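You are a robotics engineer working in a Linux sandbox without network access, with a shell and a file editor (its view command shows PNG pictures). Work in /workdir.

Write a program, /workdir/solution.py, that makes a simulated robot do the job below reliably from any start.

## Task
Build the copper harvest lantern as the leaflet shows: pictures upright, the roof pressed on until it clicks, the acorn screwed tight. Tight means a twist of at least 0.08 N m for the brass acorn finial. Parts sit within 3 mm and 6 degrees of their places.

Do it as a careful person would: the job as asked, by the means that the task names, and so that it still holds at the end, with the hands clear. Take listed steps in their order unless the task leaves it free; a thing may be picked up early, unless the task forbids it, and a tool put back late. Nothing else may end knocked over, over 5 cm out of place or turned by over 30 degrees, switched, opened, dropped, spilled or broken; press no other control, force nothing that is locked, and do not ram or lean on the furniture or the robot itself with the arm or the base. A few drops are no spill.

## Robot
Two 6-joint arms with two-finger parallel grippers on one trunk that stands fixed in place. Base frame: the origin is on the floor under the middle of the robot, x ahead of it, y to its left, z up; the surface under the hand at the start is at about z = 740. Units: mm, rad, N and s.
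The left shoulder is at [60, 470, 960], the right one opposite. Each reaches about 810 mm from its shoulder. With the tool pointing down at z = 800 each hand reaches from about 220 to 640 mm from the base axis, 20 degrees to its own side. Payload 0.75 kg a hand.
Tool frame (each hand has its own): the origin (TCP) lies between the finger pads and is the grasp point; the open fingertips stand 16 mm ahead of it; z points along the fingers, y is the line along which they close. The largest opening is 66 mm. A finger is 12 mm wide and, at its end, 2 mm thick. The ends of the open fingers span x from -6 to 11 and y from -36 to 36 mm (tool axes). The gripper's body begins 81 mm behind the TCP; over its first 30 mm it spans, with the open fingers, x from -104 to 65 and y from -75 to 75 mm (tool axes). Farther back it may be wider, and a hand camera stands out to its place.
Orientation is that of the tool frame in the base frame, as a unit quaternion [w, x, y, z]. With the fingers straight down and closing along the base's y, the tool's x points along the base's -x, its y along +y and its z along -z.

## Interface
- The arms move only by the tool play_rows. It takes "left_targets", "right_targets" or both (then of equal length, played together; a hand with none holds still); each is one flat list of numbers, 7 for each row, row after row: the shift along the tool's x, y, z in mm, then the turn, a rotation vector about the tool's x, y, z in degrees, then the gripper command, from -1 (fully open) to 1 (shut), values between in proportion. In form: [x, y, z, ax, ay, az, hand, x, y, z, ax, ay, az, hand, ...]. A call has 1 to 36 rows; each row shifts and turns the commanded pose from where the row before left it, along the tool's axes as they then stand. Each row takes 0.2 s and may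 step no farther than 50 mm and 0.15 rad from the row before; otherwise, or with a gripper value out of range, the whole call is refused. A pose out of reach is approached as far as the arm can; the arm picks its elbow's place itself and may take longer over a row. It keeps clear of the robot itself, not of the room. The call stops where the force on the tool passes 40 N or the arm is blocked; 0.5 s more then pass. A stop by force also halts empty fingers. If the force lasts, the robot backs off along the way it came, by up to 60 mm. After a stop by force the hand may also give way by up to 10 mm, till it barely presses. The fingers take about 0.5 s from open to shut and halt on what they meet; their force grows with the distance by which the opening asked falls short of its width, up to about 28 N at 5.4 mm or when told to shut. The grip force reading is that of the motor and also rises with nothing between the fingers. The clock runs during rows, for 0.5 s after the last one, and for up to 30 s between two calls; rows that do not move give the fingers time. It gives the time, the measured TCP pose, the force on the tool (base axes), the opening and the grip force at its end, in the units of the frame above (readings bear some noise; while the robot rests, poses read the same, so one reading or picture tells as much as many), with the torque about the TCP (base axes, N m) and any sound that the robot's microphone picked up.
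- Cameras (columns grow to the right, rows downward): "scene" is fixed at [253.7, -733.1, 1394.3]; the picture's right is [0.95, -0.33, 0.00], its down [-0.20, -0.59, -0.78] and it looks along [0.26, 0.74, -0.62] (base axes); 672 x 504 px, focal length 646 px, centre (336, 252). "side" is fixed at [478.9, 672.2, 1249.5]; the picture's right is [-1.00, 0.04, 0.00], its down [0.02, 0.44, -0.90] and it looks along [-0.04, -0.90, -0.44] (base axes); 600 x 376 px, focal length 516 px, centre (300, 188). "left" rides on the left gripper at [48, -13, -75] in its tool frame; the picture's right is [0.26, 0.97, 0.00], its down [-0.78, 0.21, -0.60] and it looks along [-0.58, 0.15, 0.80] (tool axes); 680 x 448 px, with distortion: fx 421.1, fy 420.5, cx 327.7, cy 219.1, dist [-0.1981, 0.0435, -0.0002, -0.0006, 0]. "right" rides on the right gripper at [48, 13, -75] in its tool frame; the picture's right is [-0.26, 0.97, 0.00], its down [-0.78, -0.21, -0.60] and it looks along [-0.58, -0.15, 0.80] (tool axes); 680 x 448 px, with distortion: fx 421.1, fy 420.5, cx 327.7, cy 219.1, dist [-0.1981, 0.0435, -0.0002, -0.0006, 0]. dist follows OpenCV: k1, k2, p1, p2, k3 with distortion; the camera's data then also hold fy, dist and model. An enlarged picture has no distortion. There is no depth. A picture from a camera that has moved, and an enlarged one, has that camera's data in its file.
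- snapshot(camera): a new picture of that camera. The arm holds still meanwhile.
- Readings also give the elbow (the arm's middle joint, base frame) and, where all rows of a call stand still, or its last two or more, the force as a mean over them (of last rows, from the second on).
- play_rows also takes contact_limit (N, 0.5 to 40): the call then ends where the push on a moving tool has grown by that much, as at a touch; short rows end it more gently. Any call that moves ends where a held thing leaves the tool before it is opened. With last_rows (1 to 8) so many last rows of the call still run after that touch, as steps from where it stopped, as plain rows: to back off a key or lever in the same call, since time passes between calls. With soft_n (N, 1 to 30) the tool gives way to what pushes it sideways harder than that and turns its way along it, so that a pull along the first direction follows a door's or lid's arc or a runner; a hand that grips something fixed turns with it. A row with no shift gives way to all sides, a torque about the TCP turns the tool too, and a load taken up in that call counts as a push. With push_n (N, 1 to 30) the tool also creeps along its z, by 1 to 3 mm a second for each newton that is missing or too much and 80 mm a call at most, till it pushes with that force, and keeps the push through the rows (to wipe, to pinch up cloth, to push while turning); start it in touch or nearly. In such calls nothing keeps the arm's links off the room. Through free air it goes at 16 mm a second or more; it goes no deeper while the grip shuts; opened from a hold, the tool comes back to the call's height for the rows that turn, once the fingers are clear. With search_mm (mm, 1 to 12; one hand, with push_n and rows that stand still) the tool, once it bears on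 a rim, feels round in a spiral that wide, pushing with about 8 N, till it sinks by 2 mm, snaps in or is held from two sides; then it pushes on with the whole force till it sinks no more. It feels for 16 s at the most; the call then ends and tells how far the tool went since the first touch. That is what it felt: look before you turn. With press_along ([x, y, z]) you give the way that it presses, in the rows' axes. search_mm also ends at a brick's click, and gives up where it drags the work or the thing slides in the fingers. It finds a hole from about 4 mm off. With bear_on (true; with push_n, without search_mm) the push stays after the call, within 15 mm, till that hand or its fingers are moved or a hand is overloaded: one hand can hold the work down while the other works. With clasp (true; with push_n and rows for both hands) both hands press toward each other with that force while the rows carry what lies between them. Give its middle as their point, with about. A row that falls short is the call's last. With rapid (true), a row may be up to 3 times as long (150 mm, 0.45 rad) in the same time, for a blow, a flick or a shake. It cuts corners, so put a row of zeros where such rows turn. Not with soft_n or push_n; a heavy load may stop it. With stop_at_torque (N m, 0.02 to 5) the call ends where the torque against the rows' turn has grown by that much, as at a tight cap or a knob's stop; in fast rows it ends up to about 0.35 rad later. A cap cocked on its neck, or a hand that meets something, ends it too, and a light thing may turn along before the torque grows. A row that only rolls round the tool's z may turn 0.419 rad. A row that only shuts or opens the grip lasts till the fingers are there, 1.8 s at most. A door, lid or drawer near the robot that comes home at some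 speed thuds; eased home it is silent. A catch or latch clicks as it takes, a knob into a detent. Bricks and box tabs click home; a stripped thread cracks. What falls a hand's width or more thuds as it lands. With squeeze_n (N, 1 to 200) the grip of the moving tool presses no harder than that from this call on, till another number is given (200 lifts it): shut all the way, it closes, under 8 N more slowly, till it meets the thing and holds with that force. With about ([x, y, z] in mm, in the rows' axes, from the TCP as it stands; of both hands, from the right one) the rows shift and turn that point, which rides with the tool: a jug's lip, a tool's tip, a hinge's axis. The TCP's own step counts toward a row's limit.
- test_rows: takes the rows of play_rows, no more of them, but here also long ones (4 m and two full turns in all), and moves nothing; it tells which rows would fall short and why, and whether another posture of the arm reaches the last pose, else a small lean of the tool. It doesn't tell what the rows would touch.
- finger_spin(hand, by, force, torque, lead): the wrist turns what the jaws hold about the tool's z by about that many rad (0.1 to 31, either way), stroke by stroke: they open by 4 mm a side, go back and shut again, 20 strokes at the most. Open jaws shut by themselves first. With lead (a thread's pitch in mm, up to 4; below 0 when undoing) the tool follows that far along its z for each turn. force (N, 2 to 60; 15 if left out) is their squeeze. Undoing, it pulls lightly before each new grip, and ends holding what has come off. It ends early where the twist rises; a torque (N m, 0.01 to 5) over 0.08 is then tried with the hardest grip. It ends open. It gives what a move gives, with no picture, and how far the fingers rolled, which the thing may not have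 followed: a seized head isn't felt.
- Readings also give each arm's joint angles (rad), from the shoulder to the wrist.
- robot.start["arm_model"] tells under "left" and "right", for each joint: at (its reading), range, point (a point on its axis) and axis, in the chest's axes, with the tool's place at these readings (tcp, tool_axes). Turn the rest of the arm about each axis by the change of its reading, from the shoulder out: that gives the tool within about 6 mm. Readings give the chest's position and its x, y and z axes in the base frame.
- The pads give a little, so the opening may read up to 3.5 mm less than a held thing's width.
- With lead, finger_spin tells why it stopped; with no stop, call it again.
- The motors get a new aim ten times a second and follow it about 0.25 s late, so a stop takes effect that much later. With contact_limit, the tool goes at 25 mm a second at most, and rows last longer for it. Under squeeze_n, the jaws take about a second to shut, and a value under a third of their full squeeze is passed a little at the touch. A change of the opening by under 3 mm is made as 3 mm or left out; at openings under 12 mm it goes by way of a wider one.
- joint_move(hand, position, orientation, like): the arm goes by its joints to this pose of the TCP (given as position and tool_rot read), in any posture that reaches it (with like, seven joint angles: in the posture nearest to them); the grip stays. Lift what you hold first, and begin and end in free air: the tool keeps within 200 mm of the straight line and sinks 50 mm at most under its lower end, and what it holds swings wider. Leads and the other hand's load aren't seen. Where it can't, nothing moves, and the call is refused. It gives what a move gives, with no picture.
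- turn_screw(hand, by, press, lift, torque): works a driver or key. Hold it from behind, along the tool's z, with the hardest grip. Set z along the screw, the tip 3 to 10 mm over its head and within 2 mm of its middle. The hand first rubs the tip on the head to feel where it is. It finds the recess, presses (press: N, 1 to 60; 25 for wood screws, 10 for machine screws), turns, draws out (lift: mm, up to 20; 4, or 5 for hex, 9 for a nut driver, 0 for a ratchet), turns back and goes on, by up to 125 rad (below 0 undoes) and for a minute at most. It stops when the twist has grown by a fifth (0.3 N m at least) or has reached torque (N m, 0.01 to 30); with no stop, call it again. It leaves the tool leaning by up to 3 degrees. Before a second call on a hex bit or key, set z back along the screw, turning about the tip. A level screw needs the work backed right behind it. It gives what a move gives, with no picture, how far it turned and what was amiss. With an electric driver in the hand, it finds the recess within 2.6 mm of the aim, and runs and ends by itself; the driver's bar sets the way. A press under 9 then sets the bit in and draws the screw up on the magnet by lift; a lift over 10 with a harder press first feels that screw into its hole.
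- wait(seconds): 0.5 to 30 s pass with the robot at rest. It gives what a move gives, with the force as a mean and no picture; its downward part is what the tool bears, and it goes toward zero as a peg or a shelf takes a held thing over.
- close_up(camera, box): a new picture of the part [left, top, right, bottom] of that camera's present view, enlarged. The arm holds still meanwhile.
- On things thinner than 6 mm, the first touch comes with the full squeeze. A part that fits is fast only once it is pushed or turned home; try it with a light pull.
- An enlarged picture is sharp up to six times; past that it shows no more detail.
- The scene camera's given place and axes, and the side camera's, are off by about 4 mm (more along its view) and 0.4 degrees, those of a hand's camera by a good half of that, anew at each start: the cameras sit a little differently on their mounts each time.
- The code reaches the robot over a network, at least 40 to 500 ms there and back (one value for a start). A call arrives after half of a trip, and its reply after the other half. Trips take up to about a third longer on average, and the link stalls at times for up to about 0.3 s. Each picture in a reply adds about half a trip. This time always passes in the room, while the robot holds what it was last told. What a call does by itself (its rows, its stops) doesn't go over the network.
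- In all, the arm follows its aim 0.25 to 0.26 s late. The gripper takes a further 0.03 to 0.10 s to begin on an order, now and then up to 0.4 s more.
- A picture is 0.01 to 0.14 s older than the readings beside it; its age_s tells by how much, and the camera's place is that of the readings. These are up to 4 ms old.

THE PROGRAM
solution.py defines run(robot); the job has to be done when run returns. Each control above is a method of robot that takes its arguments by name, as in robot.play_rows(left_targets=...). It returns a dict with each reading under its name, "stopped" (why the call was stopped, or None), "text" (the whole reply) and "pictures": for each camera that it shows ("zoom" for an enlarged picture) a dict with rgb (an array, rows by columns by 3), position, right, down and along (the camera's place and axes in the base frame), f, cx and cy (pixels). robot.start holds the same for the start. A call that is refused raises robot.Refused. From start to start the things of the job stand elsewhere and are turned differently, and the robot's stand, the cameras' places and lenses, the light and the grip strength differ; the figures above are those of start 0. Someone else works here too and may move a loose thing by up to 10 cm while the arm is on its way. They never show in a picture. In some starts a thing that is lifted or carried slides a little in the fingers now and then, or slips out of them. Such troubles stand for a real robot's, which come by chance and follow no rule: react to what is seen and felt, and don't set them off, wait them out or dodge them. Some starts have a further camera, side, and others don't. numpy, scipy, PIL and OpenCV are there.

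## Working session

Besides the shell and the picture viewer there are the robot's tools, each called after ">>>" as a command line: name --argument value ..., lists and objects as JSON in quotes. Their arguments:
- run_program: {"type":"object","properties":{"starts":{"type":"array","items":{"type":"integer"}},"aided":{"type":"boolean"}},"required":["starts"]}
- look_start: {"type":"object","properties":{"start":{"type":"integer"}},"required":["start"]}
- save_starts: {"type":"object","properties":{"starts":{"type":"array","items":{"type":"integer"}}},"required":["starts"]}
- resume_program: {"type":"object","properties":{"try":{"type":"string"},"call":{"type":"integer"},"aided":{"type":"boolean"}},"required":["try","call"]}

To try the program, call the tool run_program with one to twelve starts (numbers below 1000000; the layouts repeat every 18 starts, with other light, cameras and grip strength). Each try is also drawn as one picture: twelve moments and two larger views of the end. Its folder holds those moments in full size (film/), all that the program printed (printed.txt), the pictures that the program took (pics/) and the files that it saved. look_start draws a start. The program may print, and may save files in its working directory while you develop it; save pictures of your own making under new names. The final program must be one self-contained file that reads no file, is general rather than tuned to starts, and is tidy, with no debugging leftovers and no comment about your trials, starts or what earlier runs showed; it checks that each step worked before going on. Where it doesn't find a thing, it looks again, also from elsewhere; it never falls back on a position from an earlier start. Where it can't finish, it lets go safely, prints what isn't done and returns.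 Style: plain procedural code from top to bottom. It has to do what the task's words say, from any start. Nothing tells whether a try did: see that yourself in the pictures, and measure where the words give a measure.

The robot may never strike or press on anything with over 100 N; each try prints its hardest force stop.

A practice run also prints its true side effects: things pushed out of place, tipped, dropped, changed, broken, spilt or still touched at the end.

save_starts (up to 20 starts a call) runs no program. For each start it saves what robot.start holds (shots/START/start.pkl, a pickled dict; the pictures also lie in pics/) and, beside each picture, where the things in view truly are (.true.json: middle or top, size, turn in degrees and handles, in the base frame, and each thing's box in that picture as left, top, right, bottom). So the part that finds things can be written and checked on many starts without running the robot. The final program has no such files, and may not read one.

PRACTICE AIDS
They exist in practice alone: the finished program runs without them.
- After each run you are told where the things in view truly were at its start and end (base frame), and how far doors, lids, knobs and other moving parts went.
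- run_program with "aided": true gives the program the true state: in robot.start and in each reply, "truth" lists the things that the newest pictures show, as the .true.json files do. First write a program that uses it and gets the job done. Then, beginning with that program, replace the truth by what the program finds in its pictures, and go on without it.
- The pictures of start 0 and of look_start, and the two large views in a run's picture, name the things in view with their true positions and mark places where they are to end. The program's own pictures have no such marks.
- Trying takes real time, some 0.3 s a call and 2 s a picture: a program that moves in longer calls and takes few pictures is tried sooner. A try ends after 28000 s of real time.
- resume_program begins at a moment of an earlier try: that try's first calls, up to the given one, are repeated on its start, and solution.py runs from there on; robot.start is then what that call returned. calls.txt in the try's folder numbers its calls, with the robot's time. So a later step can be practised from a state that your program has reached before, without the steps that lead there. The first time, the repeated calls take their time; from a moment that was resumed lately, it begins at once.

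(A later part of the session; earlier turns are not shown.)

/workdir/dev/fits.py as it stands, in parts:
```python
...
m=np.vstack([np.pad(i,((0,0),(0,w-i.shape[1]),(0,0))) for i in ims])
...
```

>>> run_program --starts '[0,2,3,6,7,8,9,10,11,12,13,14]'

```text
start 0: the program ran to its end; ended at 1291 s after 858 calls; force stops 0; side effects: none; picture: runs/028_start0/film.png
truly, at the start (base frame, mm): copper lantern frame middle [433.0, -64.0, 804.0], turned -108.0 degrees; slim flameless candle middle [303.0, -191.0, 787.0], turned 74.0 degrees; red berry ring middle [483.0, 68.0, 746.0], turned 41.0 degrees; wide pumpkin pane middle [543.0, -274.0, 803.0], turned -110.0 degrees; wide pumpkin pane middle [471.0, -248.0, 803.0], turned -110.0 degrees; narrow leaf pane middle [507.0, -261.0, 803.0], turned -110.0 degrees; narrow leaf pane middle [436.0, -234.0, 803.0], turned -110.0 degrees; copper lantern roof middle [625.0, 83.0, 772.0], turned -98.0 degrees; brass acorn finial middle [638.0, -207.0, 752.0], turned 47.0 degrees; pane holder middle [491.0, -255.0, 752.0], turned -110.0 degrees
truly, at the end (base frame, mm): copper lantern frame middle [302.0, -34.0, 804.0], turned -118.0 degrees; slim flameless candle middle [303.0, -33.0, 803.0], turned -163.0 degrees; red berry ring middle [303.0, -34.0, 768.0], turned -73.0 degrees; wide pumpkin pane middle [271.0, -17.0, 811.0], turned 62.0 degrees; wide pumpkin pane middle [334.0, -51.0, 811.0], turned -118.0 degrees; narrow leaf pane middle [279.0, -76.0, 811.0], turned -28.0 degrees; narrow leaf pane middle [325.0, 8.0, 811.0], turned 152.0 degrees; copper lantern roof middle [302.0, -34.0, 894.0], turned -118.0 degrees; brass acorn finial middle [302.0, -34.0, 936.0], turned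 151.0 degrees

start 2: the program ran to its end; ended at 725 s after 322 calls; force stops 0; side effects: none; picture: runs/028_start2/film.png
truly, at the start (base frame, mm): copper lantern frame middle [476.0, 32.0, 804.0], turned 67.0 degrees; slim flameless candle middle [333.0, 217.0, 787.0], turned -83.0 degrees; red berry ring middle [333.0, -15.0, 746.0], turned -74.0 degrees; wide pumpkin pane middle [471.0, -141.0, 803.0], turned -97.0 degrees; wide pumpkin pane middle [396.0, -133.0, 803.0], turned -97.0 degrees; narrow leaf pane middle [433.0, -137.0, 803.0], turned -97.0 degrees; narrow leaf pane middle [358.0, -128.0, 803.0], turned -97.0 degrees; copper lantern roof middle [485.0, 267.0, 772.0], turned 151.0 degrees; brass acorn finial middle [574.0, -119.0, 752.0], turned 55.0 degrees; pane holder middle [417.0, -135.0, 752.0], turned -97.0 degrees
truly, at the end (base frame, mm): copper lantern frame middle [282.0, -12.0, 804.0], turned 68.0 degrees; slim flameless candle middle [282.0, -12.0, 803.0], turned -30.0 degrees; red berry ring middle [282.0, -10.0, 768.0], turned 103.0 degrees; wide pumpkin pane middle [471.0, -141.0, 803.0], turned -97.0 degrees; wide pumpkin pane middle [396.0, -133.0, 803.0], turned -97.0 degrees; narrow leaf pane middle [433.0, -137.0, 803.0], turned -97.0 degrees; narrow leaf pane middle [358.0, -128.0, 803.0], turned -97.0 degrees; copper lantern roof middle [485.0, 267.0, 772.0], turned 151.0 degrees; brass acorn finial middle [574.0, -119.0, 752.0], turned 55.0 degrees

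start 3: the program ran to its end; ended at 1539 s after 940 calls; force stops 0; side effects: none; picture: runs/028_start3/film.png
truly, at the start (base frame, mm): copper lantern frame middle [329.0, 78.0, 804.0], turned 114.0 degrees; slim flameless candle middle [545.0, -132.0, 787.0], turned 30.0 degrees; red berry ring middle [403.0, -146.0, 746.0], turned -143.0 degrees; wide pumpkin pane middle [606.0, -299.0, 803.0], turned -99.0 degrees; wide pumpkin pane middle [531.0, -288.0, 803.0], turned -99.0 degrees; narrow leaf pane middle [568.0, -293.0, 803.0], turned -99.0 degrees; narrow leaf pane middle [493.0, -282.0, 803.0], turned -99.0 degrees; copper lantern roof middle [556.0, 107.0, 772.0], turned -75.0 degrees; brass acorn finial middle [464.0, -45.0, 752.0], turned -86.0 degrees
truly, at the end (base frame, mm): copper lantern frame middle [281.0, -31.0, 804.0], turned 112.0 degrees; slim flameless candle middle [281.0, -31.0, 803.0], turned 84.0 degrees; red berry ring middle [281.0, -31.0, 768.0], turned 100.0 degrees; wide pumpkin pane middle [248.0, -44.0, 811.0], turned -68.0 degrees; wide pumpkin pane middle [314.0, -18.0, 811.0], turned -68.0 degrees; narrow leaf pane middle [299.0, -75.0, 811.0], turned 22.0 degrees; narrow leaf pane middle [264.0, 13.0, 811.0], turned -158.0 degrees; copper lantern roof middle [281.0, -31.0, 894.0], turned -68.0 degrees; brass acorn finial middle [281.0, -31.0, 936.0], turned 140.0 degrees

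start 6: the program ran to its end; ended at 719 s after 334 calls; force stops 0; side effects: none; picture: runs/028_start6/film.png
truly, at the start (base frame, mm): copper lantern frame middle [501.0, 47.0, 804.0], turned -84.0 degrees; slim flameless candle middle [566.0, -207.0, 787.0], turned 51.0 degrees; red berry ring middle [495.0, 190.0, 746.0], turned -21.0 degrees; wide pumpkin pane middle [457.0, -183.0, 803.0], turned -77.0 degrees; wide pumpkin pane middle [383.0, -200.0, 803.0], turned -77.0 degrees; narrow leaf pane middle [420.0, -192.0, 803.0], turned -77.0 degrees; narrow leaf pane middle [346.0, -209.0, 803.0], turned -77.0 degrees; copper lantern roof middle [360.0, 67.0, 772.0], turned 82.0 degrees; brass acorn finial middle [430.0, -75.0, 752.0], turned -124.0 degrees; pane holder middle [403.0, -196.0, 752.0], turned -77.0 degrees
truly, at the end (base frame, mm): copper lantern frame middle [287.0, -24.0, 804.0], turned -82.0 degrees; slim flameless candle middle [287.0, -25.0, 803.0], turned 105.0 degrees; red berry ring middle [287.0, -26.0, 768.0], turned -150.0 degrees; wide pumpkin pane middle [457.0, -183.0, 803.0], turned -77.0 degrees; wide pumpkin pane middle [383.0, -200.0, 803.0], turned -77.0 degrees; narrow leaf pane middle [420.0, -192.0, 803.0], turned -77.0 degrees; narrow leaf pane middle [346.0, -209.0, 803.0], turned -77.0 degrees; copper lantern roof middle [348.0, 279.0, 772.0], turned -30.0 degrees; brass acorn finial middle [430.0, -75.0, 752.0], turned -124.0 degrees

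start 7: the program ran to its end; ended at 599 s after 372 calls; force stops 0; side effects: none; picture: runs/028_start7/film.png
truly, at the start (base frame, mm): copper lantern frame middle [331.0, 145.0, 804.0], turned 14.0 degrees; slim flameless candle middle [593.0, 433.0, 787.0], turned 77.0 degrees; red berry ring middle [382.0, 301.0, 746.0], turned -141.0 degrees; wide pumpkin pane middle [531.0, -104.0, 803.0], turned -124.0 degrees; wide pumpkin pane middle [468.0, -61.0, 803.0], turned -124.0 degrees; narrow leaf pane middle [499.0, -82.0, 803.0], turned -124.0 degrees; narrow leaf pane middle [437.0, -39.0, 803.0], turned -124.0 degrees; copper lantern roof middle [554.0, 260.0, 772.0], turned -117.0 degrees; brass acorn finial middle [597.0, 118.0, 752.0], turned -15.0 degrees; pane holder middle [485.0, -73.0, 752.0], turned -124.0 degrees
truly, at the end (base frame, mm): copper lantern frame middle [289.0, -7.0, 804.0], turned 14.0 degrees; slim flameless candle middle [289.0, -7.0, 803.0], turned 102.0 degrees; red berry ring middle [289.0, -9.0, 768.0], turned -54.0 degrees; wide pumpkin pane middle [298.0, -41.0, 811.0], turned -166.0 degrees; wide pumpkin pane middle [280.0, 28.0, 811.0], turned -166.0 degrees; narrow leaf pane middle [243.0, -18.0, 811.0], turned -76.0 degrees; narrow leaf pane middle [437.0, -39.0, 803.0], turned -124.0 degrees; copper lantern roof middle [554.0, 260.0, 772.0], turned -117.0 degrees; brass acorn finial middle [597.0, 118.0, 752.0], turned -15.0 degrees

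start 8: the program ran to its end; ended at 303 s after 149 calls; force stops 0; side effects: none; picture: runs/028_start8/film.png
truly, at the start (base frame, mm): copper lantern frame middle [641.0, 336.0, 804.0], turned 30.0 degrees; slim flameless candle middle [640.0, -31.0, 787.0], turned 99.0 degrees; red berry ring middle [454.0, 206.0, 746.0], turned -143.0 degrees; wide pumpkin pane middle [533.0, -150.0, 803.0], turned -92.0 degrees; wide pumpkin pane middle [457.0, -148.0, 803.0], turned -92.0 degrees; narrow leaf pane middle [495.0, -149.0, 803.0], turned -92.0 degrees; narrow leaf pane middle [419.0, -147.0, 803.0], turned -92.0 degrees; copper lantern roof middle [382.0, 51.0, 772.0], turned -4.0 degrees; brass acorn finial middle [371.0, 248.0, 752.0], turned 92.0 degrees
truly, at the end (base frame, mm): copper lantern frame middle [304.0, -12.0, 804.0], turned 33.0 degrees; slim flameless candle middle [640.0, -31.0, 787.0], turned 99.0 degrees; red berry ring middle [454.0, 206.0, 746.0], turned -143.0 degrees; wide pumpkin pane middle [533.0, -150.0, 803.0], turned -92.0 degrees; wide pumpkin pane middle [457.0, -148.0, 803.0], turned -92.0 degrees; narrow leaf pane middle [495.0, -149.0, 803.0], turned -92.0 degrees; narrow leaf pane middle [419.0, -147.0, 803.0], turned -92.0 degrees; copper lantern roof middle [355.0, 368.0, 772.0], turned 0.0 degrees; brass acorn finial middle [371.0, 248.0, 752.0], turned 92.0 degrees

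start 9: the program ran to its end; ended at 170 s after 84 calls; force stops 0; side effects: none; picture: runs/028_start9/film.png
truly, at the start (base frame, mm): copper lantern frame middle [356.0, 41.0, 804.0], turned 162.0 degrees; slim flameless candle middle [510.0, 150.0, 787.0], turned 163.0 degrees; red berry ring middle [305.0, 226.0, 746.0], turned -93.0 degrees; wide pumpkin pane middle [632.0, -29.0, 803.0], turned -105.0 degrees; wide pumpkin pane middle [559.0, -9.0, 803.0], turned -105.0 degrees; narrow leaf pane middle [596.0, -19.0, 803.0], turned -105.0 degrees; narrow leaf pane middle [522.0, 1.0, 803.0], turned -105.0 degrees; copper lantern roof middle [502.0, 301.0, 772.0], turned 78.0 degrees; brass acorn finial middle [540.0, -179.0, 752.0], turned -154.0 degrees; pane holder middle [579.0, -15.0, 752.0], turned -105.0 degrees
truly, at the end (base frame, mm): copper lantern frame middle [287.0, -103.0, 804.0], turned 163.0 degrees; slim flameless candle middle [510.0, 150.0, 787.0], turned 163.0 degrees; red berry ring middle [305.0, 226.0, 746.0], turned -93.0 degrees; wide pumpkin pane middle [632.0, -29.0, 803.0], turned -105.0 degrees; wide pumpkin pane middle [559.0, -9.0, 803.0], turned -105.0 degrees; narrow leaf pane middle [596.0, -19.0, 803.0], turned -105.0 degrees; narrow leaf pane middle [522.0, 1.0, 803.0], turned -105.0 degrees; copper lantern roof middle [502.0, 301.0, 772.0], turned 78.0 degrees; brass acorn finial middle [540.0, -179.0, 752.0], turned -154.0 degrees

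start 10: the program ran to its end; ended at 1157 s after 694 calls; force stops 1, the hardest at 40 N; side effects: none; picture: runs/028_start10/film.png
truly, at the start (base frame, mm): copper lantern frame middle [550.0, -1.0, 804.0], turned -77.0 degrees; slim flameless candle middle [424.0, 32.0, 787.0], turned 144.0 degrees; red berry ring middle [435.0, 136.0, 746.0], turned -27.0 degrees; wide pumpkin pane middle [481.0, -189.0, 803.0], turned -75.0 degrees; wide pumpkin pane middle [407.0, -209.0, 803.0], turned -75.0 degrees; narrow leaf pane middle [444.0, -199.0, 803.0], turned -75.0 degrees; narrow leaf pane middle [371.0, -219.0, 803.0], turned -75.0 degrees; copper lantern roof middle [504.0, 331.0, 772.0], turned -144.0 degrees; brass acorn finial middle [358.0, -66.0, 752.0], turned -127.0 degrees; pane holder middle [428.0, -203.0, 752.0], turned -75.0 degrees
truly, at the end (base frame, mm): copper lantern frame middle [292.0, -32.0, 804.0], turned -79.0 degrees; slim flameless candle middle [292.0, -33.0, 803.0], turned -7.0 degrees; red berry ring middle [292.0, -33.0, 768.0], turned 34.0 degrees; wide pumpkin pane middle [257.0, -39.0, 811.0], turned 101.0 degrees; narrow leaf pane middle [301.0, -80.0, 811.0], turned 11.0 degrees; narrow leaf pane middle [283.0, 15.0, 811.0], turned -169.0 degrees; copper lantern roof middle [292.0, -32.0, 894.0], turned 101.0 degrees; brass acorn finial middle [236.0, -110.0, 752.0], turned 126.0 degrees

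start 11: the program ran to its end; ended at 1045 s after 700 calls; force stops 0; side effects: none; picture: runs/028_start11/film.png
truly, at the start (base frame, mm): copper lantern frame middle [417.0, 94.0, 804.0], turned -7.0 degrees; slim flameless candle middle [439.0, 196.0, 787.0], turned -61.0 degrees; red berry ring middle [552.0, 71.0, 746.0], turned 139.0 degrees; wide pumpkin pane middle [563.0, -113.0, 803.0], turned -93.0 degrees; wide pumpkin pane middle [487.0, -109.0, 803.0], turned -93.0 degrees; narrow leaf pane middle [525.0, -111.0, 803.0], turned -93.0 degrees; narrow leaf pane middle [449.0, -106.0, 803.0], turned -93.0 degrees; copper lantern roof middle [615.0, 299.0, 772.0], turned -79.0 degrees; brass acorn finial middle [306.0, 149.0, 752.0], turned 177.0 degrees; pane holder middle [508.0, -110.0, 752.0], turned -93.0 degrees
truly, at the end (base frame, mm): copper lantern frame middle [297.0, -23.0, 804.0], turned -7.0 degrees; slim flameless candle middle [298.0, -23.0, 803.0], turned 113.0 degrees; red berry ring middle [299.0, -25.0, 768.0], turned -157.0 degrees; wide pumpkin pane middle [294.0, -59.0, 811.0], turned 173.0 degrees; wide pumpkin pane middle [488.0, -108.0, 803.0], turned -93.0 degrees; narrow leaf pane middle [524.0, -111.0, 803.0], turned -93.0 degrees; narrow leaf pane middle [448.0, -106.0, 803.0], turned -93.0 degrees; copper lantern roof middle [615.0, 299.0, 772.0], turned -79.0 degrees; brass acorn finial middle [306.0, 149.0, 752.0], turned 177.0 degrees

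start 12: the program ran to its end; ended at 1036 s after 721 calls; force stops 0; side effects: none; picture: runs/028_start12/film.png
truly, at the start (base frame, mm): copper lantern frame middle [252.0, 204.0, 804.0], turned -33.0 degrees; slim flameless candle middle [456.0, 231.0, 787.0], turned -135.0 degrees; red berry ring middle [601.0, 304.0, 746.0], turned 2.0 degrees; wide pumpkin pane middle [448.0, 12.0, 803.0], turned -93.0 degrees; wide pumpkin pane middle [372.0, 15.0, 803.0], turned -93.0 degrees; narrow leaf pane middle [410.0, 13.0, 803.0], turned -93.0 degrees; narrow leaf pane middle [334.0, 17.0, 803.0], turned -93.0 degrees; copper lantern roof middle [369.0, 450.0, 772.0], turned -173.0 degrees; brass acorn finial middle [596.0, 72.0, 752.0], turned 97.0 degrees; pane holder middle [393.0, 14.0, 752.0], turned -93.0 degrees
truly, at the end (base frame, mm): copper lantern frame middle [288.0, 193.0, 804.0], turned -44.0 degrees; slim flameless candle middle [287.0, 193.0, 803.0], turned -173.0 degrees; red berry ring middle [288.0, 192.0, 768.0], turned -155.0 degrees; wide pumpkin pane middle [262.0, 167.0, 811.0], turned 136.0 degrees; wide pumpkin pane middle [313.0, 218.0, 811.0], turned 136.0 degrees; narrow leaf pane middle [253.0, 227.0, 811.0], turned 46.0 degrees; narrow leaf pane middle [323.0, 159.0, 811.0], turned -135.0 degrees; copper lantern roof middle [288.0, 193.0, 894.0], turned 135.0 degrees; brass acorn finial middle [288.0, 193.0, 936.0], turned 107.0 degrees

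start 13: the program ran to its end; ended at 1440 s after 906 calls; force stops 0; side effects: none; picture: runs/028_start13/film.png
truly, at the start (base frame, mm): copper lantern frame middle [563.0, 38.0, 804.0], turned -13.0 degrees; slim flameless candle middle [284.0, 20.0, 787.0], turned -95.0 degrees; red berry ring middle [432.0, 227.0, 746.0], turned 146.0 degrees; wide pumpkin pane middle [471.0, -188.0, 803.0], turned -79.0 degrees; wide pumpkin pane middle [397.0, -203.0, 803.0], turned -79.0 degrees; narrow leaf pane middle [434.0, -195.0, 803.0], turned -79.0 degrees; narrow leaf pane middle [359.0, -210.0, 803.0], turned -79.0 degrees; copper lantern roof middle [589.0, 267.0, 772.0], turned -148.0 degrees; brass acorn finial middle [390.0, 94.0, 752.0], turned 94.0 degrees; pane holder middle [417.0, -198.0, 752.0], turned -79.0 degrees
truly, at the end (base frame, mm): copper lantern frame middle [291.0, -23.0, 804.0], turned -18.0 degrees; slim flameless candle middle [291.0, -22.0, 803.0], turned 65.0 degrees; red berry ring middle [290.0, -22.0, 768.0], turned -83.0 degrees; wide pumpkin pane middle [280.0, -57.0, 811.0], turned 162.0 degrees; wide pumpkin pane middle [303.0, 11.0, 811.0], turned 162.0 degrees; narrow leaf pane middle [246.0, -8.0, 811.0], turned 72.0 degrees; narrow leaf pane middle [337.0, -38.0, 811.0], turned 72.0 degrees; copper lantern roof middle [291.0, -23.0, 894.0], turned 162.0 degrees; brass acorn finial middle [291.0, -23.0, 936.0], turned -135.0 degrees

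start 14: the program ran to its end; ended at 1259 s after 747 calls; force stops 0; side effects: none; picture: runs/028_start14/film.png
truly, at the start (base frame, mm): copper lantern frame middle [313.0, -72.0, 804.0], turned 141.0 degrees; slim flameless candle middle [633.0, 304.0, 787.0], turned -134.0 degrees; red berry ring middle [492.0, 293.0, 746.0], turned 152.0 degrees; wide pumpkin pane middle [558.0, -236.0, 803.0], turned -119.0 degrees; wide pumpkin pane middle [492.0, -200.0, 803.0], turned -119.0 degrees; narrow leaf pane middle [525.0, -218.0, 803.0], turned -119.0 degrees; narrow leaf pane middle [458.0, -181.0, 803.0], turned -119.0 degrees; copper lantern roof middle [514.0, 91.0, 772.0], turned -142.0 degrees; brass acorn finial middle [407.0, 154.0, 752.0], turned -147.0 degrees
truly, at the end (base frame, mm): copper lantern frame middle [311.0, -29.0, 804.0], turned 114.0 degrees; slim flameless candle middle [311.0, -29.0, 803.0], turned -180.0 degrees; red berry ring middle [311.0, -30.0, 768.0], turned 71.0 degrees; wide pumpkin pane middle [278.0, -43.0, 811.0], turned -66.0 degrees; wide pumpkin pane middle [344.0, -14.0, 811.0], turned -66.0 degrees; narrow leaf pane middle [291.0, 15.0, 811.0], turned -156.0 degrees; narrow leaf pane middle [331.0, -72.0, 811.0], turned -156.0 degrees; copper lantern roof middle [311.0, -29.0, 894.0], turned 114.0 degrees; brass acorn finial middle [311.0, -29.0, 936.0], turned 167.0 degrees
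```

```bash
cd /workdir; for s in 0 2 3 6 7 8 9 10 11 12 13 14; do echo "== $s"; grep -E "Trouble|Giving|CRASH|find again|aside|^\[[0-9]+\] drag|seated acorn|cpu|opening|built" runs/028_start$s/log.txt | cut -c1-130 | uniq -f1 | head -24; done
```

```text
== 0
[34] drag frame right [[0.0, 0.0, 0.0], [-136.0, 31.0, 0.0]] 0.6
[517] aside acorn right 30 30 [ 358.5  -394.72  754.3 ] 13.18
[546] Trouble: the acorn is not where it was.
[580]    find again acorn 0.89 [ 349.89 -399.82  754.32] table
[580] aside acorn right 44 53 [ 350. -380.  740.] 8.96
[858]    find again frame 0.86 [295.52 -30.22 740.22] table
[858]    seated acorn [ 0.13 -0.33 -0.24 -0.09  0.01 -0.12] 0.76 0.80 1.06 | 0.76 1.00
[858] The lantern is built.
[858] cpu 110
== 2
[34] aside ring right 0 0 [ 350. -320.  740.] 12.02
[68] drag frame left [[-158.0, -10.0, 0.0], [-198.0, -50.0, 0.0]] 0.68
[213] Trouble: the ring does not sit in its place.
[248]    find again frame 0.94 [284.4  -13.76 740.76] table
[248]    find again ring 0.47 [284.48 -11.49 762.36] table
[276]    find again ring 0.46 [284.49 -11.48 762.36] table
[304]    find again ring 0.53 [283.89 -11.59 762.38] table
[304] Trouble: no hand can move the ring.
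[322] Giving up: no hand can move the ring.
[322] cpu 75
== 3
[35] drag frame left [[0.0, 0.0, 0.0], [-53.0, -110.0, 0.0]] 0.6
[78] Trouble: a move was stopped: stopped in row 5 (right hand): the held thing left the tool; the commanded pose is now the measu
[116]    find again candle 0.9 [ 554.1  -142.87  739.93] table
[448] Trouble: the first narrow pane does not sit in its place.
[485]    find again frame 0.83 [284.43 -30.68 740.07] table
[485]    find again first narrow pane 0.66 [261.4   11.89 756.46] table
[624] aside acorn right 10 10 [ 354.4  -336.42  754.3 ] 6.53
[657] aside acorn right 40 57 [ 350. -200.  740.] 7.99
[940]    find again frame 0.89 [284.43 -28.67 740.06] table
[940]    seated acorn [ 0.56 -0.61  0.04  0.07 -0.01  0.03] 0.69 0.78 1.03 | 0.67 1.09
[940] The lantern is built.
[940] cpu 118
== 6
[35] aside roof left 0 0 [350. 280. 740.] 7.56
[66] drag frame left [[-145.0, -27.0, 0.0], [-225.0, -77.0, 0.0]] 0.86
[114] Trouble: a move was stopped: stopped in row 5 (right hand): the held thing left the tool; the commanded pose is now the meas
[153]    find again candle 0.94 [ 569.78 -207.17  739.95] table
[280] Trouble: the ring does not sit in its place.
[316]    find again frame 0.91 [290.74 -24.79 740.04] table
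[316]    find again ring 0.65 [290.75 -27.18 761.99] table
[316] Trouble: no hand can move the ring.
[334] Giving up: no hand can move the ring.
[334] cpu 69
== 7
[35] drag frame left [[0.0, 0.0, 0.0], [-49.0, -158.0, 0.0]] 0.6
[318] Trouble: the second narrow pane does not sit in its place.
[354]    find again frame 0.87 [287.26  -5.04 740.93] table
[354]    find again second narrow pane 0.84 [ 487.41 -139.03  741.78] table
[354] Trouble: no hand can move the second narrow pane.
[372] Giving up: no hand can move the second narrow pane.
[372] cpu 61
== 8
[34] aside roof left 0 0 [350. 370. 740.] 7.88
[64] drag frame left [[-77.0, -197.0, 0.0], [-357.0, -367.0, 0.0]] 0.92
[67] Trouble: the frame is not where it was.
[101]    find again frame 0.92 [716.17 396.67 740.  ] table
[101] drag frame left [[-156.0, -257.0, 0.0], [-426.0, -417.0, 0.0]] 1.88
[125] Trouble: no hand can move the candle.
[148] Giving up: no hand can move the candle.
[149] cpu 27
== 9
[34] drag frame right [[0.0, 0.0, 0.0], [-66.0, -143.0, 0.0]] 0.66
[60] Trouble: no hand can move the candle.
[83] Giving up: no hand can move the candle.
[84] cpu 36
== 10
[34] aside candle left 10 10 [350. 190. 740.] 7.53
[71] aside acorn right 10 10 [ 324.4  -396.42  754.3 ] 12.16
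[93] Trouble: a move was stopped: stopped in row 7 (right hand): the force on the tool passed its limit at 40 N (the readings are 
[98] drag frame right [[0.0, 0.0, 0.0], [-268.0, -29.0, 0.0]] 1.6
[242] Trouble: the ring does not sit in its place.
[277]    find again frame 0.89 [289.41 -33.37 740.01] table
[277]    find again ring 0.6 [290.39 -34.85 763.02] table
[670] Trouble: no hand can move the acorn.
[693] Giving up: no hand can move the acorn.
[694] cpu 133
== 11
[34] drag frame left [[0.0, 0.0, 0.0], [-132.0, -125.0, 0.0]] 0.66
[97] aside ring left 30 30 [470. 100. 740.] 6.57
[233] Trouble: the first wide pane does not sit in its place.
[268]    find again frame 0.87 [293.22 -22.13 740.15] table
[268]    find again first wide pane 0.95 [ 468.55 -118.18  741.8 ] table
[359] Trouble: the second wide pane does not go in.
[675] Giving up: the second wide pane does not go in.
[677] aside second wide pane right 11 11 [ 485.17 -108.24  747.78] 1.54
[700] cpu 129
== 12
[34] drag frame left [[0.0, 0.0, 0.0], [40.0, -4.0, 0.0]] 0.6
[442] aside acorn left 40 57 [530. 190. 740.] 9.08
[721]    find again frame 0.77 [286.62 192.68 740.06] table
[721]    seated acorn [-0.34  0.72  0.68 -0.03 -0.12  0.19] 0.7 0.84 1.01 | 0.67 1.03
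[721] The lantern is built.
[721] cpu 85
== 13
[34] aside candle left 0 0 [320. 160. 740.] 7.27
[67] drag frame left [[-122.0, -59.0, 0.0], [-282.0, -69.0, 0.0]] 1.18
[556] aside acorn left 40 57 [380. 130. 740.] 7.91
[607] Trouble: a move was stopped: stopped in row 6 (left hand): the held thing left the tool; the commanded pose is now the measu
[643]    seated acorn [ 1.69  3.37  0.78 -0.09 -0.01 -0.01] 0.13 0.08 2.88 | 0.14 0.92
[643]    find again acorn 0.89 [384.71 125.62 741.34] table
[906]    find again frame 0.88 [290.4  -21.86 740.22] table
[906]    seated acorn [ 0.12  0.13 -0.22 -0.18 -0.13 -0.16] 0.77 0.74 1.29 | 0.84 1.00 | 0.76 0.95
[906] The lantern is built.
[906] cpu 119
== 14
[35] drag frame left [[0.0, 0.0, 0.0], [-17.0, 37.0, 0.0]] 0.6
[457] aside acorn left 40 57 [410. 160. 740.] 9.21
[747]    find again frame 0.65 [302.8  -24.15 740.2 ] table
[747]    seated acorn [ 0.08  0.18 -0.26 -0.09 -0.03 -0.22] 0.75 0.81 1.08 | 0.76 1.01
[747] The lantern is built.
[747] cpu 95
```

```bash
cd /workdir && grep -h "seated" runs/028_start*/log.txt | grep -v acorn | awk '{print}' | cut -c1-150 | sort -k3,5 | sed 's/   */ /g' | head -100
```

```text
[95] seated candle [ 0.05 -0.66 -0.56 0.17 0.1 0.51] 0.85 0.83 1.04
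[116] seated candle [ 0.07 0.75 0.26 -0.05 -0.11 0.03] 0.15 0.16 0.87
[146] seated candle [ 0.08 -0.09 -1.27 0.07 0.05 0.07] 0.85 0.85 0.99
[162] seated candle [ 0.32 -0.49 -0.46 0.09 -0.02 -0.02] 0.85 0.85 0.99
[101] seated candle [ 0.43 -0.51 -0.1 -0.35 -0.19 2.21] 0.86 0.86 0.99
[222] seated candle [ 0.55 -0.35 -0.21 0.1 -0.1 0.98] 0.85 0.85 0.87
[153] seated candle [ 0.69 0.17 0.29 0.22 -0.11 0.04] 0.13 0.13 1.23
[202] seated candle [ 0.74 0.11 -1.18 0.04 0.01 -0.39] 0.83 0.82 1.02
[130] seated candle [ 0.75 -0.71 -1.03 -0.14 -0.16 -0.79] 0.86 0.85 0.80
[161] seated candle [ 0.97 -0.76 -1.42 0.07 -0.07 0.23] 0.88 0.87 1.00
[122] seated candle [-0.01 -0.43 -0.91 0.04 -0.07 -0.99] 0.84 0.84 0.98
[107] seated candle [-0.31 -0.37 -0.99 0.04 -0.04 0.59] 0.85 0.85 0.99
[342] seated first narrow pane [ 2.33 0.79 -1.07 0.52 -0.8 -1.55] 0.83 0.80 1.01
[374] seated first narrow pane [-0.24 2.24 -1.01 0.56 -0.02 -0.17] 0.89 
[421] seated first narrow pane [ 0.64 0.79 -0.84 0.43 -0.14 0.05] 0.77 0.75 1.08
[448] seated first narrow pane [ 3.75 -1.06 -0.23 -0.36 -0.49 -0.84] 0.75 0.72 1.31 | 0.75 0.96
[453] seated first narrow pane [-1.23 -0.33 -0.34 0. 0.17 -0.21] 0.87 0.85 1.07
[485] seated first narrow pane [ 1.59 -0.49 0.03 -0.06 -0.5 0.2 ] 0.73 0.74 0.77
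[533] seated first narrow pane [-0.67 -1.75 -0.4 -0.83 -0.03 -0.11] 0.81 0.82 1.00
[557] seated first narrow pane [ 0.62 0.4 -0.72 0.06 -0.32 0.29] 0.83 0.82 1.07
[213] seated first wide pane [-1.85 0.41 -1.19 0.03 0. 0.38] 0.82 0.81 1.04
[233] seated first wide pane [ 1.92 0.49 -1.47 -0.15 0.03 -0.03] 0.91 0.85 1.09
[246] seated first wide pane [ 1.22 -0.43 -1.85 0.1 0.01 -0.52] 0.73 0.76 1.03
[267] seated first wide pane [-0.76 -0.62 -0.89 0.06 -0.16 0.01] 0.85 0.87 0.93
[268] seated first wide pane [ 1.53 0.16 0.02 -0.07 -0.34 -0.09] 0.81 0.81 1.07
[277] seated first wide pane [ 1.33 0.45 -1.23 -0.21 0.07 -0.26] 0.86 0.85 0.88
[299] seated first wide pane [ 0.6 -0.12 -1.3 -0.2 -0.21 -0.41] 0.86 0.86 0.83
[338] seated first wide pane [ 0.46 1.16 -1.35 -0.01 0.06 0.1 ] 0.84 0.74 1.22 | 0.82 1.13 | 0.86 1.00
[402] seated first wide pane [-0.4 -0.41 -1.47 0.35 -0. -0.32] 0.75 0.76 1.00
[210] seated ring [ 0.24 1.85 -1.29 0.02 -0.06 0.52] 0.5 0.54 1.14 | 0.58 0.95
[304] seated ring [ 0.41 -1.88 0.17 -0.14 -0.02 -0.02] 0.42 0.34 1.59 | 0.42 1.02
[206] seated ring [ 0.59 -0.28 0.54 -0.18 -0.28 1.01] 0.55 0.57 1.00
[199] seated ring [ 0.94 0.28 -0.48 -0.34 -0.01 -0.21] 0.65 0.59 0.95
[242] seated ring [ 1.34 2.16 -0.86 0.17 0.42 0.46] 0.61 0.55 1.19 | 0.61 0.94
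[277] seated ring [ 1.37 1.52 0.76 -0.03 0.23 -0.45] 0.46 0.31 2.26 | 0.46 0.99
[280] seated ring [ 1.5 2.59 0.11 0.33 -0.01 0.96] 0.65 0.52 1.42 | 0.63 0.93
[316] seated ring [ 2.11 1.56 -0.29 -0.02 0.2 -0.44] 0.47 0.29 2.55 | 0.48 1.02
[164] seated ring [-0.08 -0.04 0.09 -0.6 0. 0.91] 0.58 0.59 1.08
[161] seated ring [-0.35 0.46 -0.57 -0.08 -0.11 -1.7 ] 0.63 0.64 1.03
[213] seated ring [-0.36 -2.55 -0.02 -0.16 -0.18 -0.08] 0.63 0.52 1.51 | 0.63 0.98
[248] seated ring [-0.41 -1.69 -3.78 -0.06 0.05 0.02] 0.48 0.29 2.38 | 0.44 1.18 | 0.49 0.96
[276] seated ring [-0.41 -1.7 -3.79 -0.08 0.04 -0.07] 0.47 0.28 2.47 | 0.44 1.15 | 0.49 0.95
[322] seated ring [-0.6 -0.63 -0.67 0.15 -0.09 0.23] 0.58 0.57 1.00
[168] seated ring [-1.44 -0.04 -1. -0.15 0.21 0.19] 0.65 0.51 1.60 | 0.63 0.95
[192] seated ring [-1.64 -1.23 -0.28 -0.23 -0.08 -1.97] 0.54 0.47 1.33 | 0.53 1.25 | 0.60 0.96
[606] seated roof [ 0. -0.16 0.71 -0.23 -0.15 -0.09] 0.82 0.82 1.02
[535] seated roof [ 0.31 0.06 0.69 -0.06 -0.02 0.06] 0.85 0.85 1.02
[497] seated roof [ 0.65 -0.19 0.45 0.19 0.08 0.1 ] 0.85 0.85 0.99
[425] seated roof [-0.26 0.2 0.63 -0.04 -0.12 -0.27] 0.86 0.86 1.00
[652] seated roof [-0.32 -0.14 0.45 0.16 0.1 -0.16] 0.84 0.84 1.00
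[438] seated roof [-0.52 -0.74 0.5 0.05 0.02 -0.14] 0.86 0.86 1.00
[316] seated second narrow pane [ 0.03 -1.21 -1.94 -0.46 -0.47 1.27] 0.74 0.76 0.92
[318] seated second narrow pane [ 1.31 5.17 -3.5 0.08 0.24 0.52] 0.74 0.73 1.13 | 0.77 0.75
[354] seated second narrow pane [ 1.23 1.28 -1.92 0.46 0.15 0.03] 0.61 0.64 1.03
[358] seated second narrow pane [-0.62 -0.01 -1.06 0.04 0.02 -0.58] 0.84 0.84 0.91
[382] seated second narrow pane [-0.78 0.78 -0.44 0.17 -0.15 -0.35] 0.79 0.77 1.04
[390] seated second narrow pane [ 2.24 0.5 -1.04 0.03 -0.14 -0.32] 0.86 
[400] seated second narrow pane [-0.16 -1.11 -0.71 -0.82 0.21 0.01] 0.8 0.82 1.04
[603] seated second narrow pane [-1.15 0.49 -0.5 0.48 0.25 0.41] 0.85 0.82 0.91
[205] seated second wide pane [-0.84 -0.62 -1.16 -0.03 0.04 0.05] 0.8 0.81 1.02
[252] seated second wide pane [ 0.48 0.66 -0.44 -0.03 0.07 -0.4 ] 0.79 0.80 1.01
[269] seated second wide pane [-0.16 1.07 -1.5 -0.03 0.14 0.21] 0.83 0.86 0.85
[279] seated second wide pane [-0.78 0.31 -0.82 -0.12 -0.02 -0.13] 0.92 
[300] seated second wide pane [-1.37 1.46 -1.47 0.38 -0.03 -0.15] 0.76 0.78 0.94
[322] seated second wide pane [ 0.81 1.17 -1.34 0.23 -0.08 -0.12] 0.85 0.86 0.85
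[474] seated second wide pane [-1.11 -0.66 -0.33 -0.38 0.17 -0.06] 0.81 0.80 0.88
```

```bash
cd /workdir && cat dev/fits.py dev/mont.py; python3 - <<'E'
import cv2,numpy as np
fs=['028_start7/fit_318','028_start3/fit_448','028_start11/fit_233','028_start2/fit_213','028_start6/fit_280']
ims=[cv2.imread(f'/workdir/runs/{f}.jpg') for f in fs]
w=max(i.shape[1] for i in ims)
cv2.imwrite('/tmp/m.png',np.vstack([np.pad(i,((0,0),(0,w-i.shape[1]),(0,0))) for i in ims[:3]]))
cv2.imwrite('/tmp/m2.png',np.vstack([np.pad(i,((0,0),(0,w-i.shape[1]),(0,0))) for i in ims[3:]]))
E
```

```text
import sys,glob,cv2,numpy as np
d=sorted(glob.glob(f'/workdir/runs/{sys.argv[1]}*'))[0]
ims=[cv2.imread(f'{d}/fit_{int(n):03d}.jpg') for n in sys.argv[2:]]
w=max(i.shape[1] for i in ims)
m=np.vstack([np.pad(i,((0,0),(0,w-i.shape[1]),(0,0))) for i in ims])
cv2.imwrite('/tmp/m.png',m)
import sys,pickle,cv2,numpy as np,glob
def montage(ims,cols=3,w=None,out='/tmp/m.png',rgb=True):
    w=w or max(i.shape[1] for i in ims); ims=[cv2.resize(i,(w,int(round(i.shape[0]*w/i.shape[1]))),interpolation=cv2.INTER_AREA) if i.shape[1]!=w else i for i in ims]
    h=max(i.shape[0] for i in ims); ims=[np.pad(i,((0,h-i.shape[0]),(0,0),(0,0))) for i in ims]
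    while len(ims)%cols: ims.append(ims[0]*0)
    m=np.vstack([np.hstack(ims[i:i+cols]) for i in range(0,len(ims),cols)])
    cv2.imwrite(out,m[:,:,::-1] if rgb else m)
if __name__=='__main__':
    d=pickle.load(open(glob.glob(f'/workdir/runs/{sys.argv[1]}*/data.pkl')[0],'rb'))
    idx=eval(sys.argv[2]) if len(sys.argv)>2 else range(len(d['pics']))
    print([(i,p['cam'],p['tag']) for i,p in enumerate(d['pics'])] if len(sys.argv)<3 else len(d['pics']))
    montage([d['pics'][i]['rgb'] for i in idx],int(sys.argv[3]) if len(sys.argv)>3 else 3,int(sys.argv[4]) if len(sys.argv)>4 else None)
```

View /tmp/m.png

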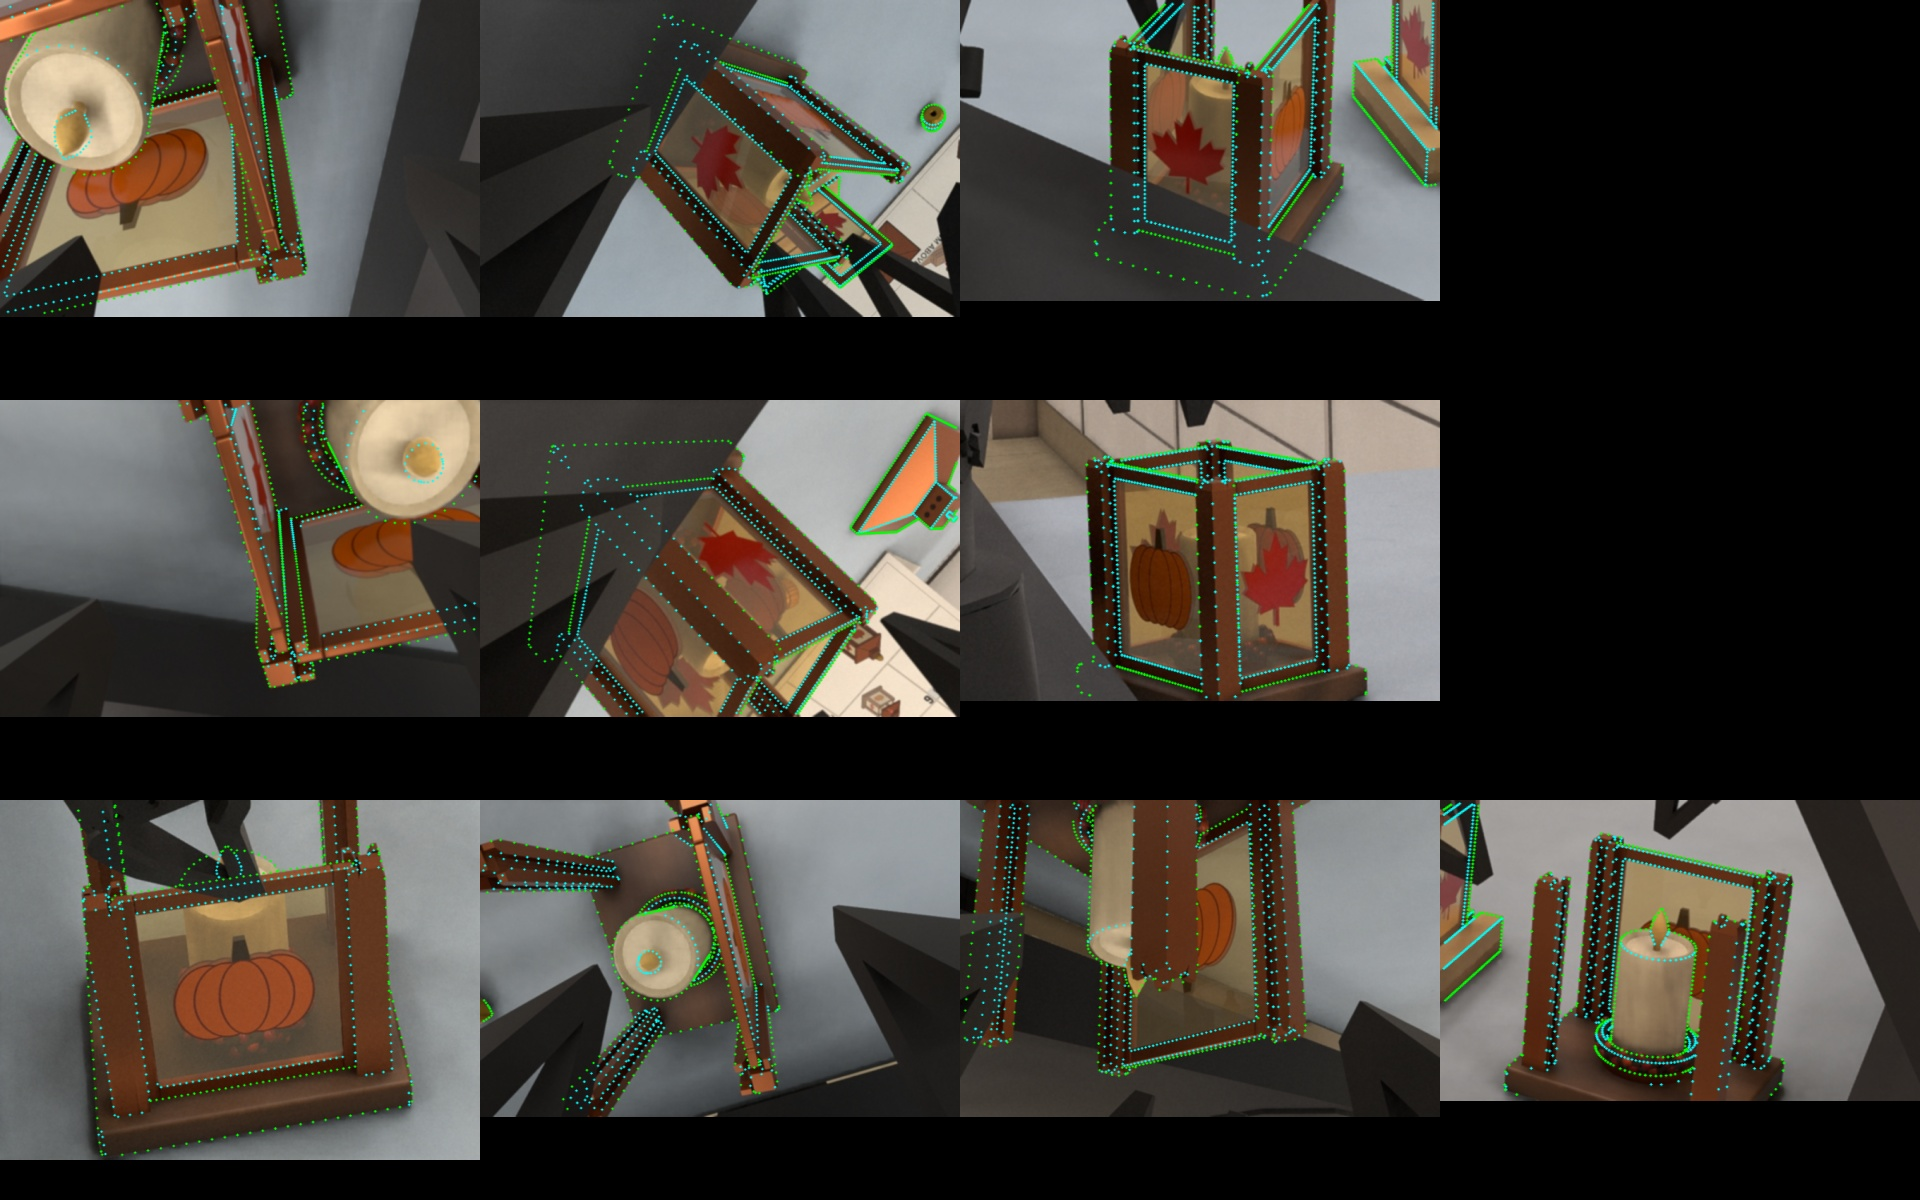

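```bash
cd /workdir && for s in 0 2 3 6 7 10 11 12 13 14; do echo "== $s"; awk '/STEP 2/{f=1} /STEP 3/{f=0} f' runs/028_start$s/log.txt | grep -E "over|lower|seated" | tail -n +1 | awk '/seated/{print; exit} {a[NR]=$0; print}' | tail -4 | cut -c1-130| sed 's/   */ /g'; done
```

```text
== 0
[153] over [ 0.46 -0.34 0.41 0.43 -0.13 -0.08]
[154] lower 59.5 [-0.21 -0.82 62.73 -0.14 0.13 -0.04] [-2.1 2.4 -1.3] []
[155] lower -3 [-0.13 1.21 0.42 0.16 -0.19 -0.11] [ 7.4 -11.4 0.5] []
[164] seated ring [-0.08 -0.04 0.09 -0.6 0. 0.91] 0.58 0.59 1.08
== 2
[201] over [-0.48 -0.39 0.05 -0.15 0.19 0.24]
[202] lower 59.5 [ 1.06 1.92 56.97 0.46 -0.04 0.09] [-1.9 -4.9 -1.8] []
[203] lower -3 [ 0.11 -1.7 0.47 -0.27 0.01 -0.08] [1.2 4. 6.2] []
[213] seated ring [-0.36 -2.55 -0.02 -0.16 -0.18 -0.08] 0.63 0.52 1.51 | 0.63 0.98
== 3
[199] over [ 0.36 -0.38 0.38 0.18 -0.12 -0.06]
[200] lower 59.5 [-0.42 0.05 59.56 -0.02 0.14 0.2 ] [1. 2.4 0.2] []
[201] lower -3 [-1. 0.22 0.61 0.1 0.33 0.26] [0.7 1. 3.2] []
[210] seated ring [ 0.24 1.85 -1.29 0.02 -0.06 0.52] 0.5 0.54 1.14 | 0.58 0.95
== 6
[268] over [-0.15 -0.28 0.28 0.17 0.03 -0.06]
[269] lower 59.5 [ 1.22 0.48 58.51 0.17 -0.16 0.06] [ 3.8 -6.7 -1.6] []
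[270] lower -3 [ 1.16 2.32 1.43 0.53 -0.28 0.2 ] [0.2 0. 2.3] []
[280] seated ring [ 1.5 2.59 0.11 0.33 -0.01 0.96] 0.65 0.52 1.42 | 0.63 0.93
== 7
[156] over [-0.14 -0.1 0.18 0.17 0.19 0.18]
[157] lower 59.5 [-0.71 1.01 59.84 0.1 0.04 -0.06] [ 2.4 -4.6 -0.6] []
[158] lower -3 [-1.21 -0.41 0.05 -0. 0.14 0. ] [-0.2 0.4 0. ] []
[168] seated ring [-1.44 -0.04 -1. -0.15 0.21 0.19] 0.65 0.51 1.60 | 0.63 0.95
== 10
[230] over [-0.28 0.02 -0.72 -0.52 0.38 -0.25]
[231] lower 59.5 [-0.13 2.17 59.64 0.15 -0.09 0.34] [ 4. -8.5 -0.4] ['heard: thud']
[232] lower -3 [ 1.26 1.46 0.42 0.08 -0.34 0.15] [-0.4 0.9 0.7] ['heard: thud']
[242] seated ring [ 1.34 2.16 -0.86 0.17 0.42 0.46] 0.61 0.55 1.19 | 0.61 0.94
== 11
[181] over [0.08 0.41 0.58 0.19 0.01 0.02]
[182] lower 59.5 [ 0. 0.48 56.69 0.19 -0.04 -0.09] [ 2.6 -4.6 -1. ] []
[183] lower -3 [-0.84 -1.15 0.6 -0.17 0.28 0.11] [ 2.3 -6.6 1.8] []
[192] seated ring [-1.64 -1.23 -0.28 -0.23 -0.08 -1.97] 0.54 0.47 1.33 | 0.53 1.25 | 0.60 0.96
== 12
[149] over [-0.16 0.16 0.79 0.11 0.27 -0. ]
[150] lower 59.5 [ 0.61 0.04 58.81 -0.24 0.2 -0.04] [ 1.9 -2.6 -1. ] []
[151] lower -3 [ 0.2 -0.31 0.91 -0.06 0.2 0.31] [-4.2 6.2 8.8] []
[161] seated ring [-0.35 0.46 -0.57 -0.08 -0.11 -1.7 ] 0.63 0.64 1.03
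== 13
[187] over [-0.39 0.03 -0.42 0. 0.16 0.07]
[188] lower 59.5 [ 2.33 -0.35 54.99 -0.23 -0.51 0.04] [ 5.2 -8.7 -1.5] []
[189] lower -3 [ 1.07 0.16 0.59 0.09 -0.11 0.1 ] [-2.4 5.9 1.9] []
[199] seated ring [ 0.94 0.28 -0.48 -0.34 -0.01 -0.21] 0.65 0.59 0.95
== 14
[194] over [ 0.49 0.27 -1.17 -0.03 -0.02 -0.03]
[195] lower 59.5 [ 0.18 0.14 60.08 -0.03 0.09 -0.01] [ 1.8 -1.9 -0.1] []
[196] lower -3 [-0.07 0.02 0.14 -0.2 0.06 -0.02] [ 2.5 -2.8 3.2] []
[206] seated ring [ 0.59 -0.28 0.54 -0.18 -0.28 1.01] 0.55 0.57 1.00
```

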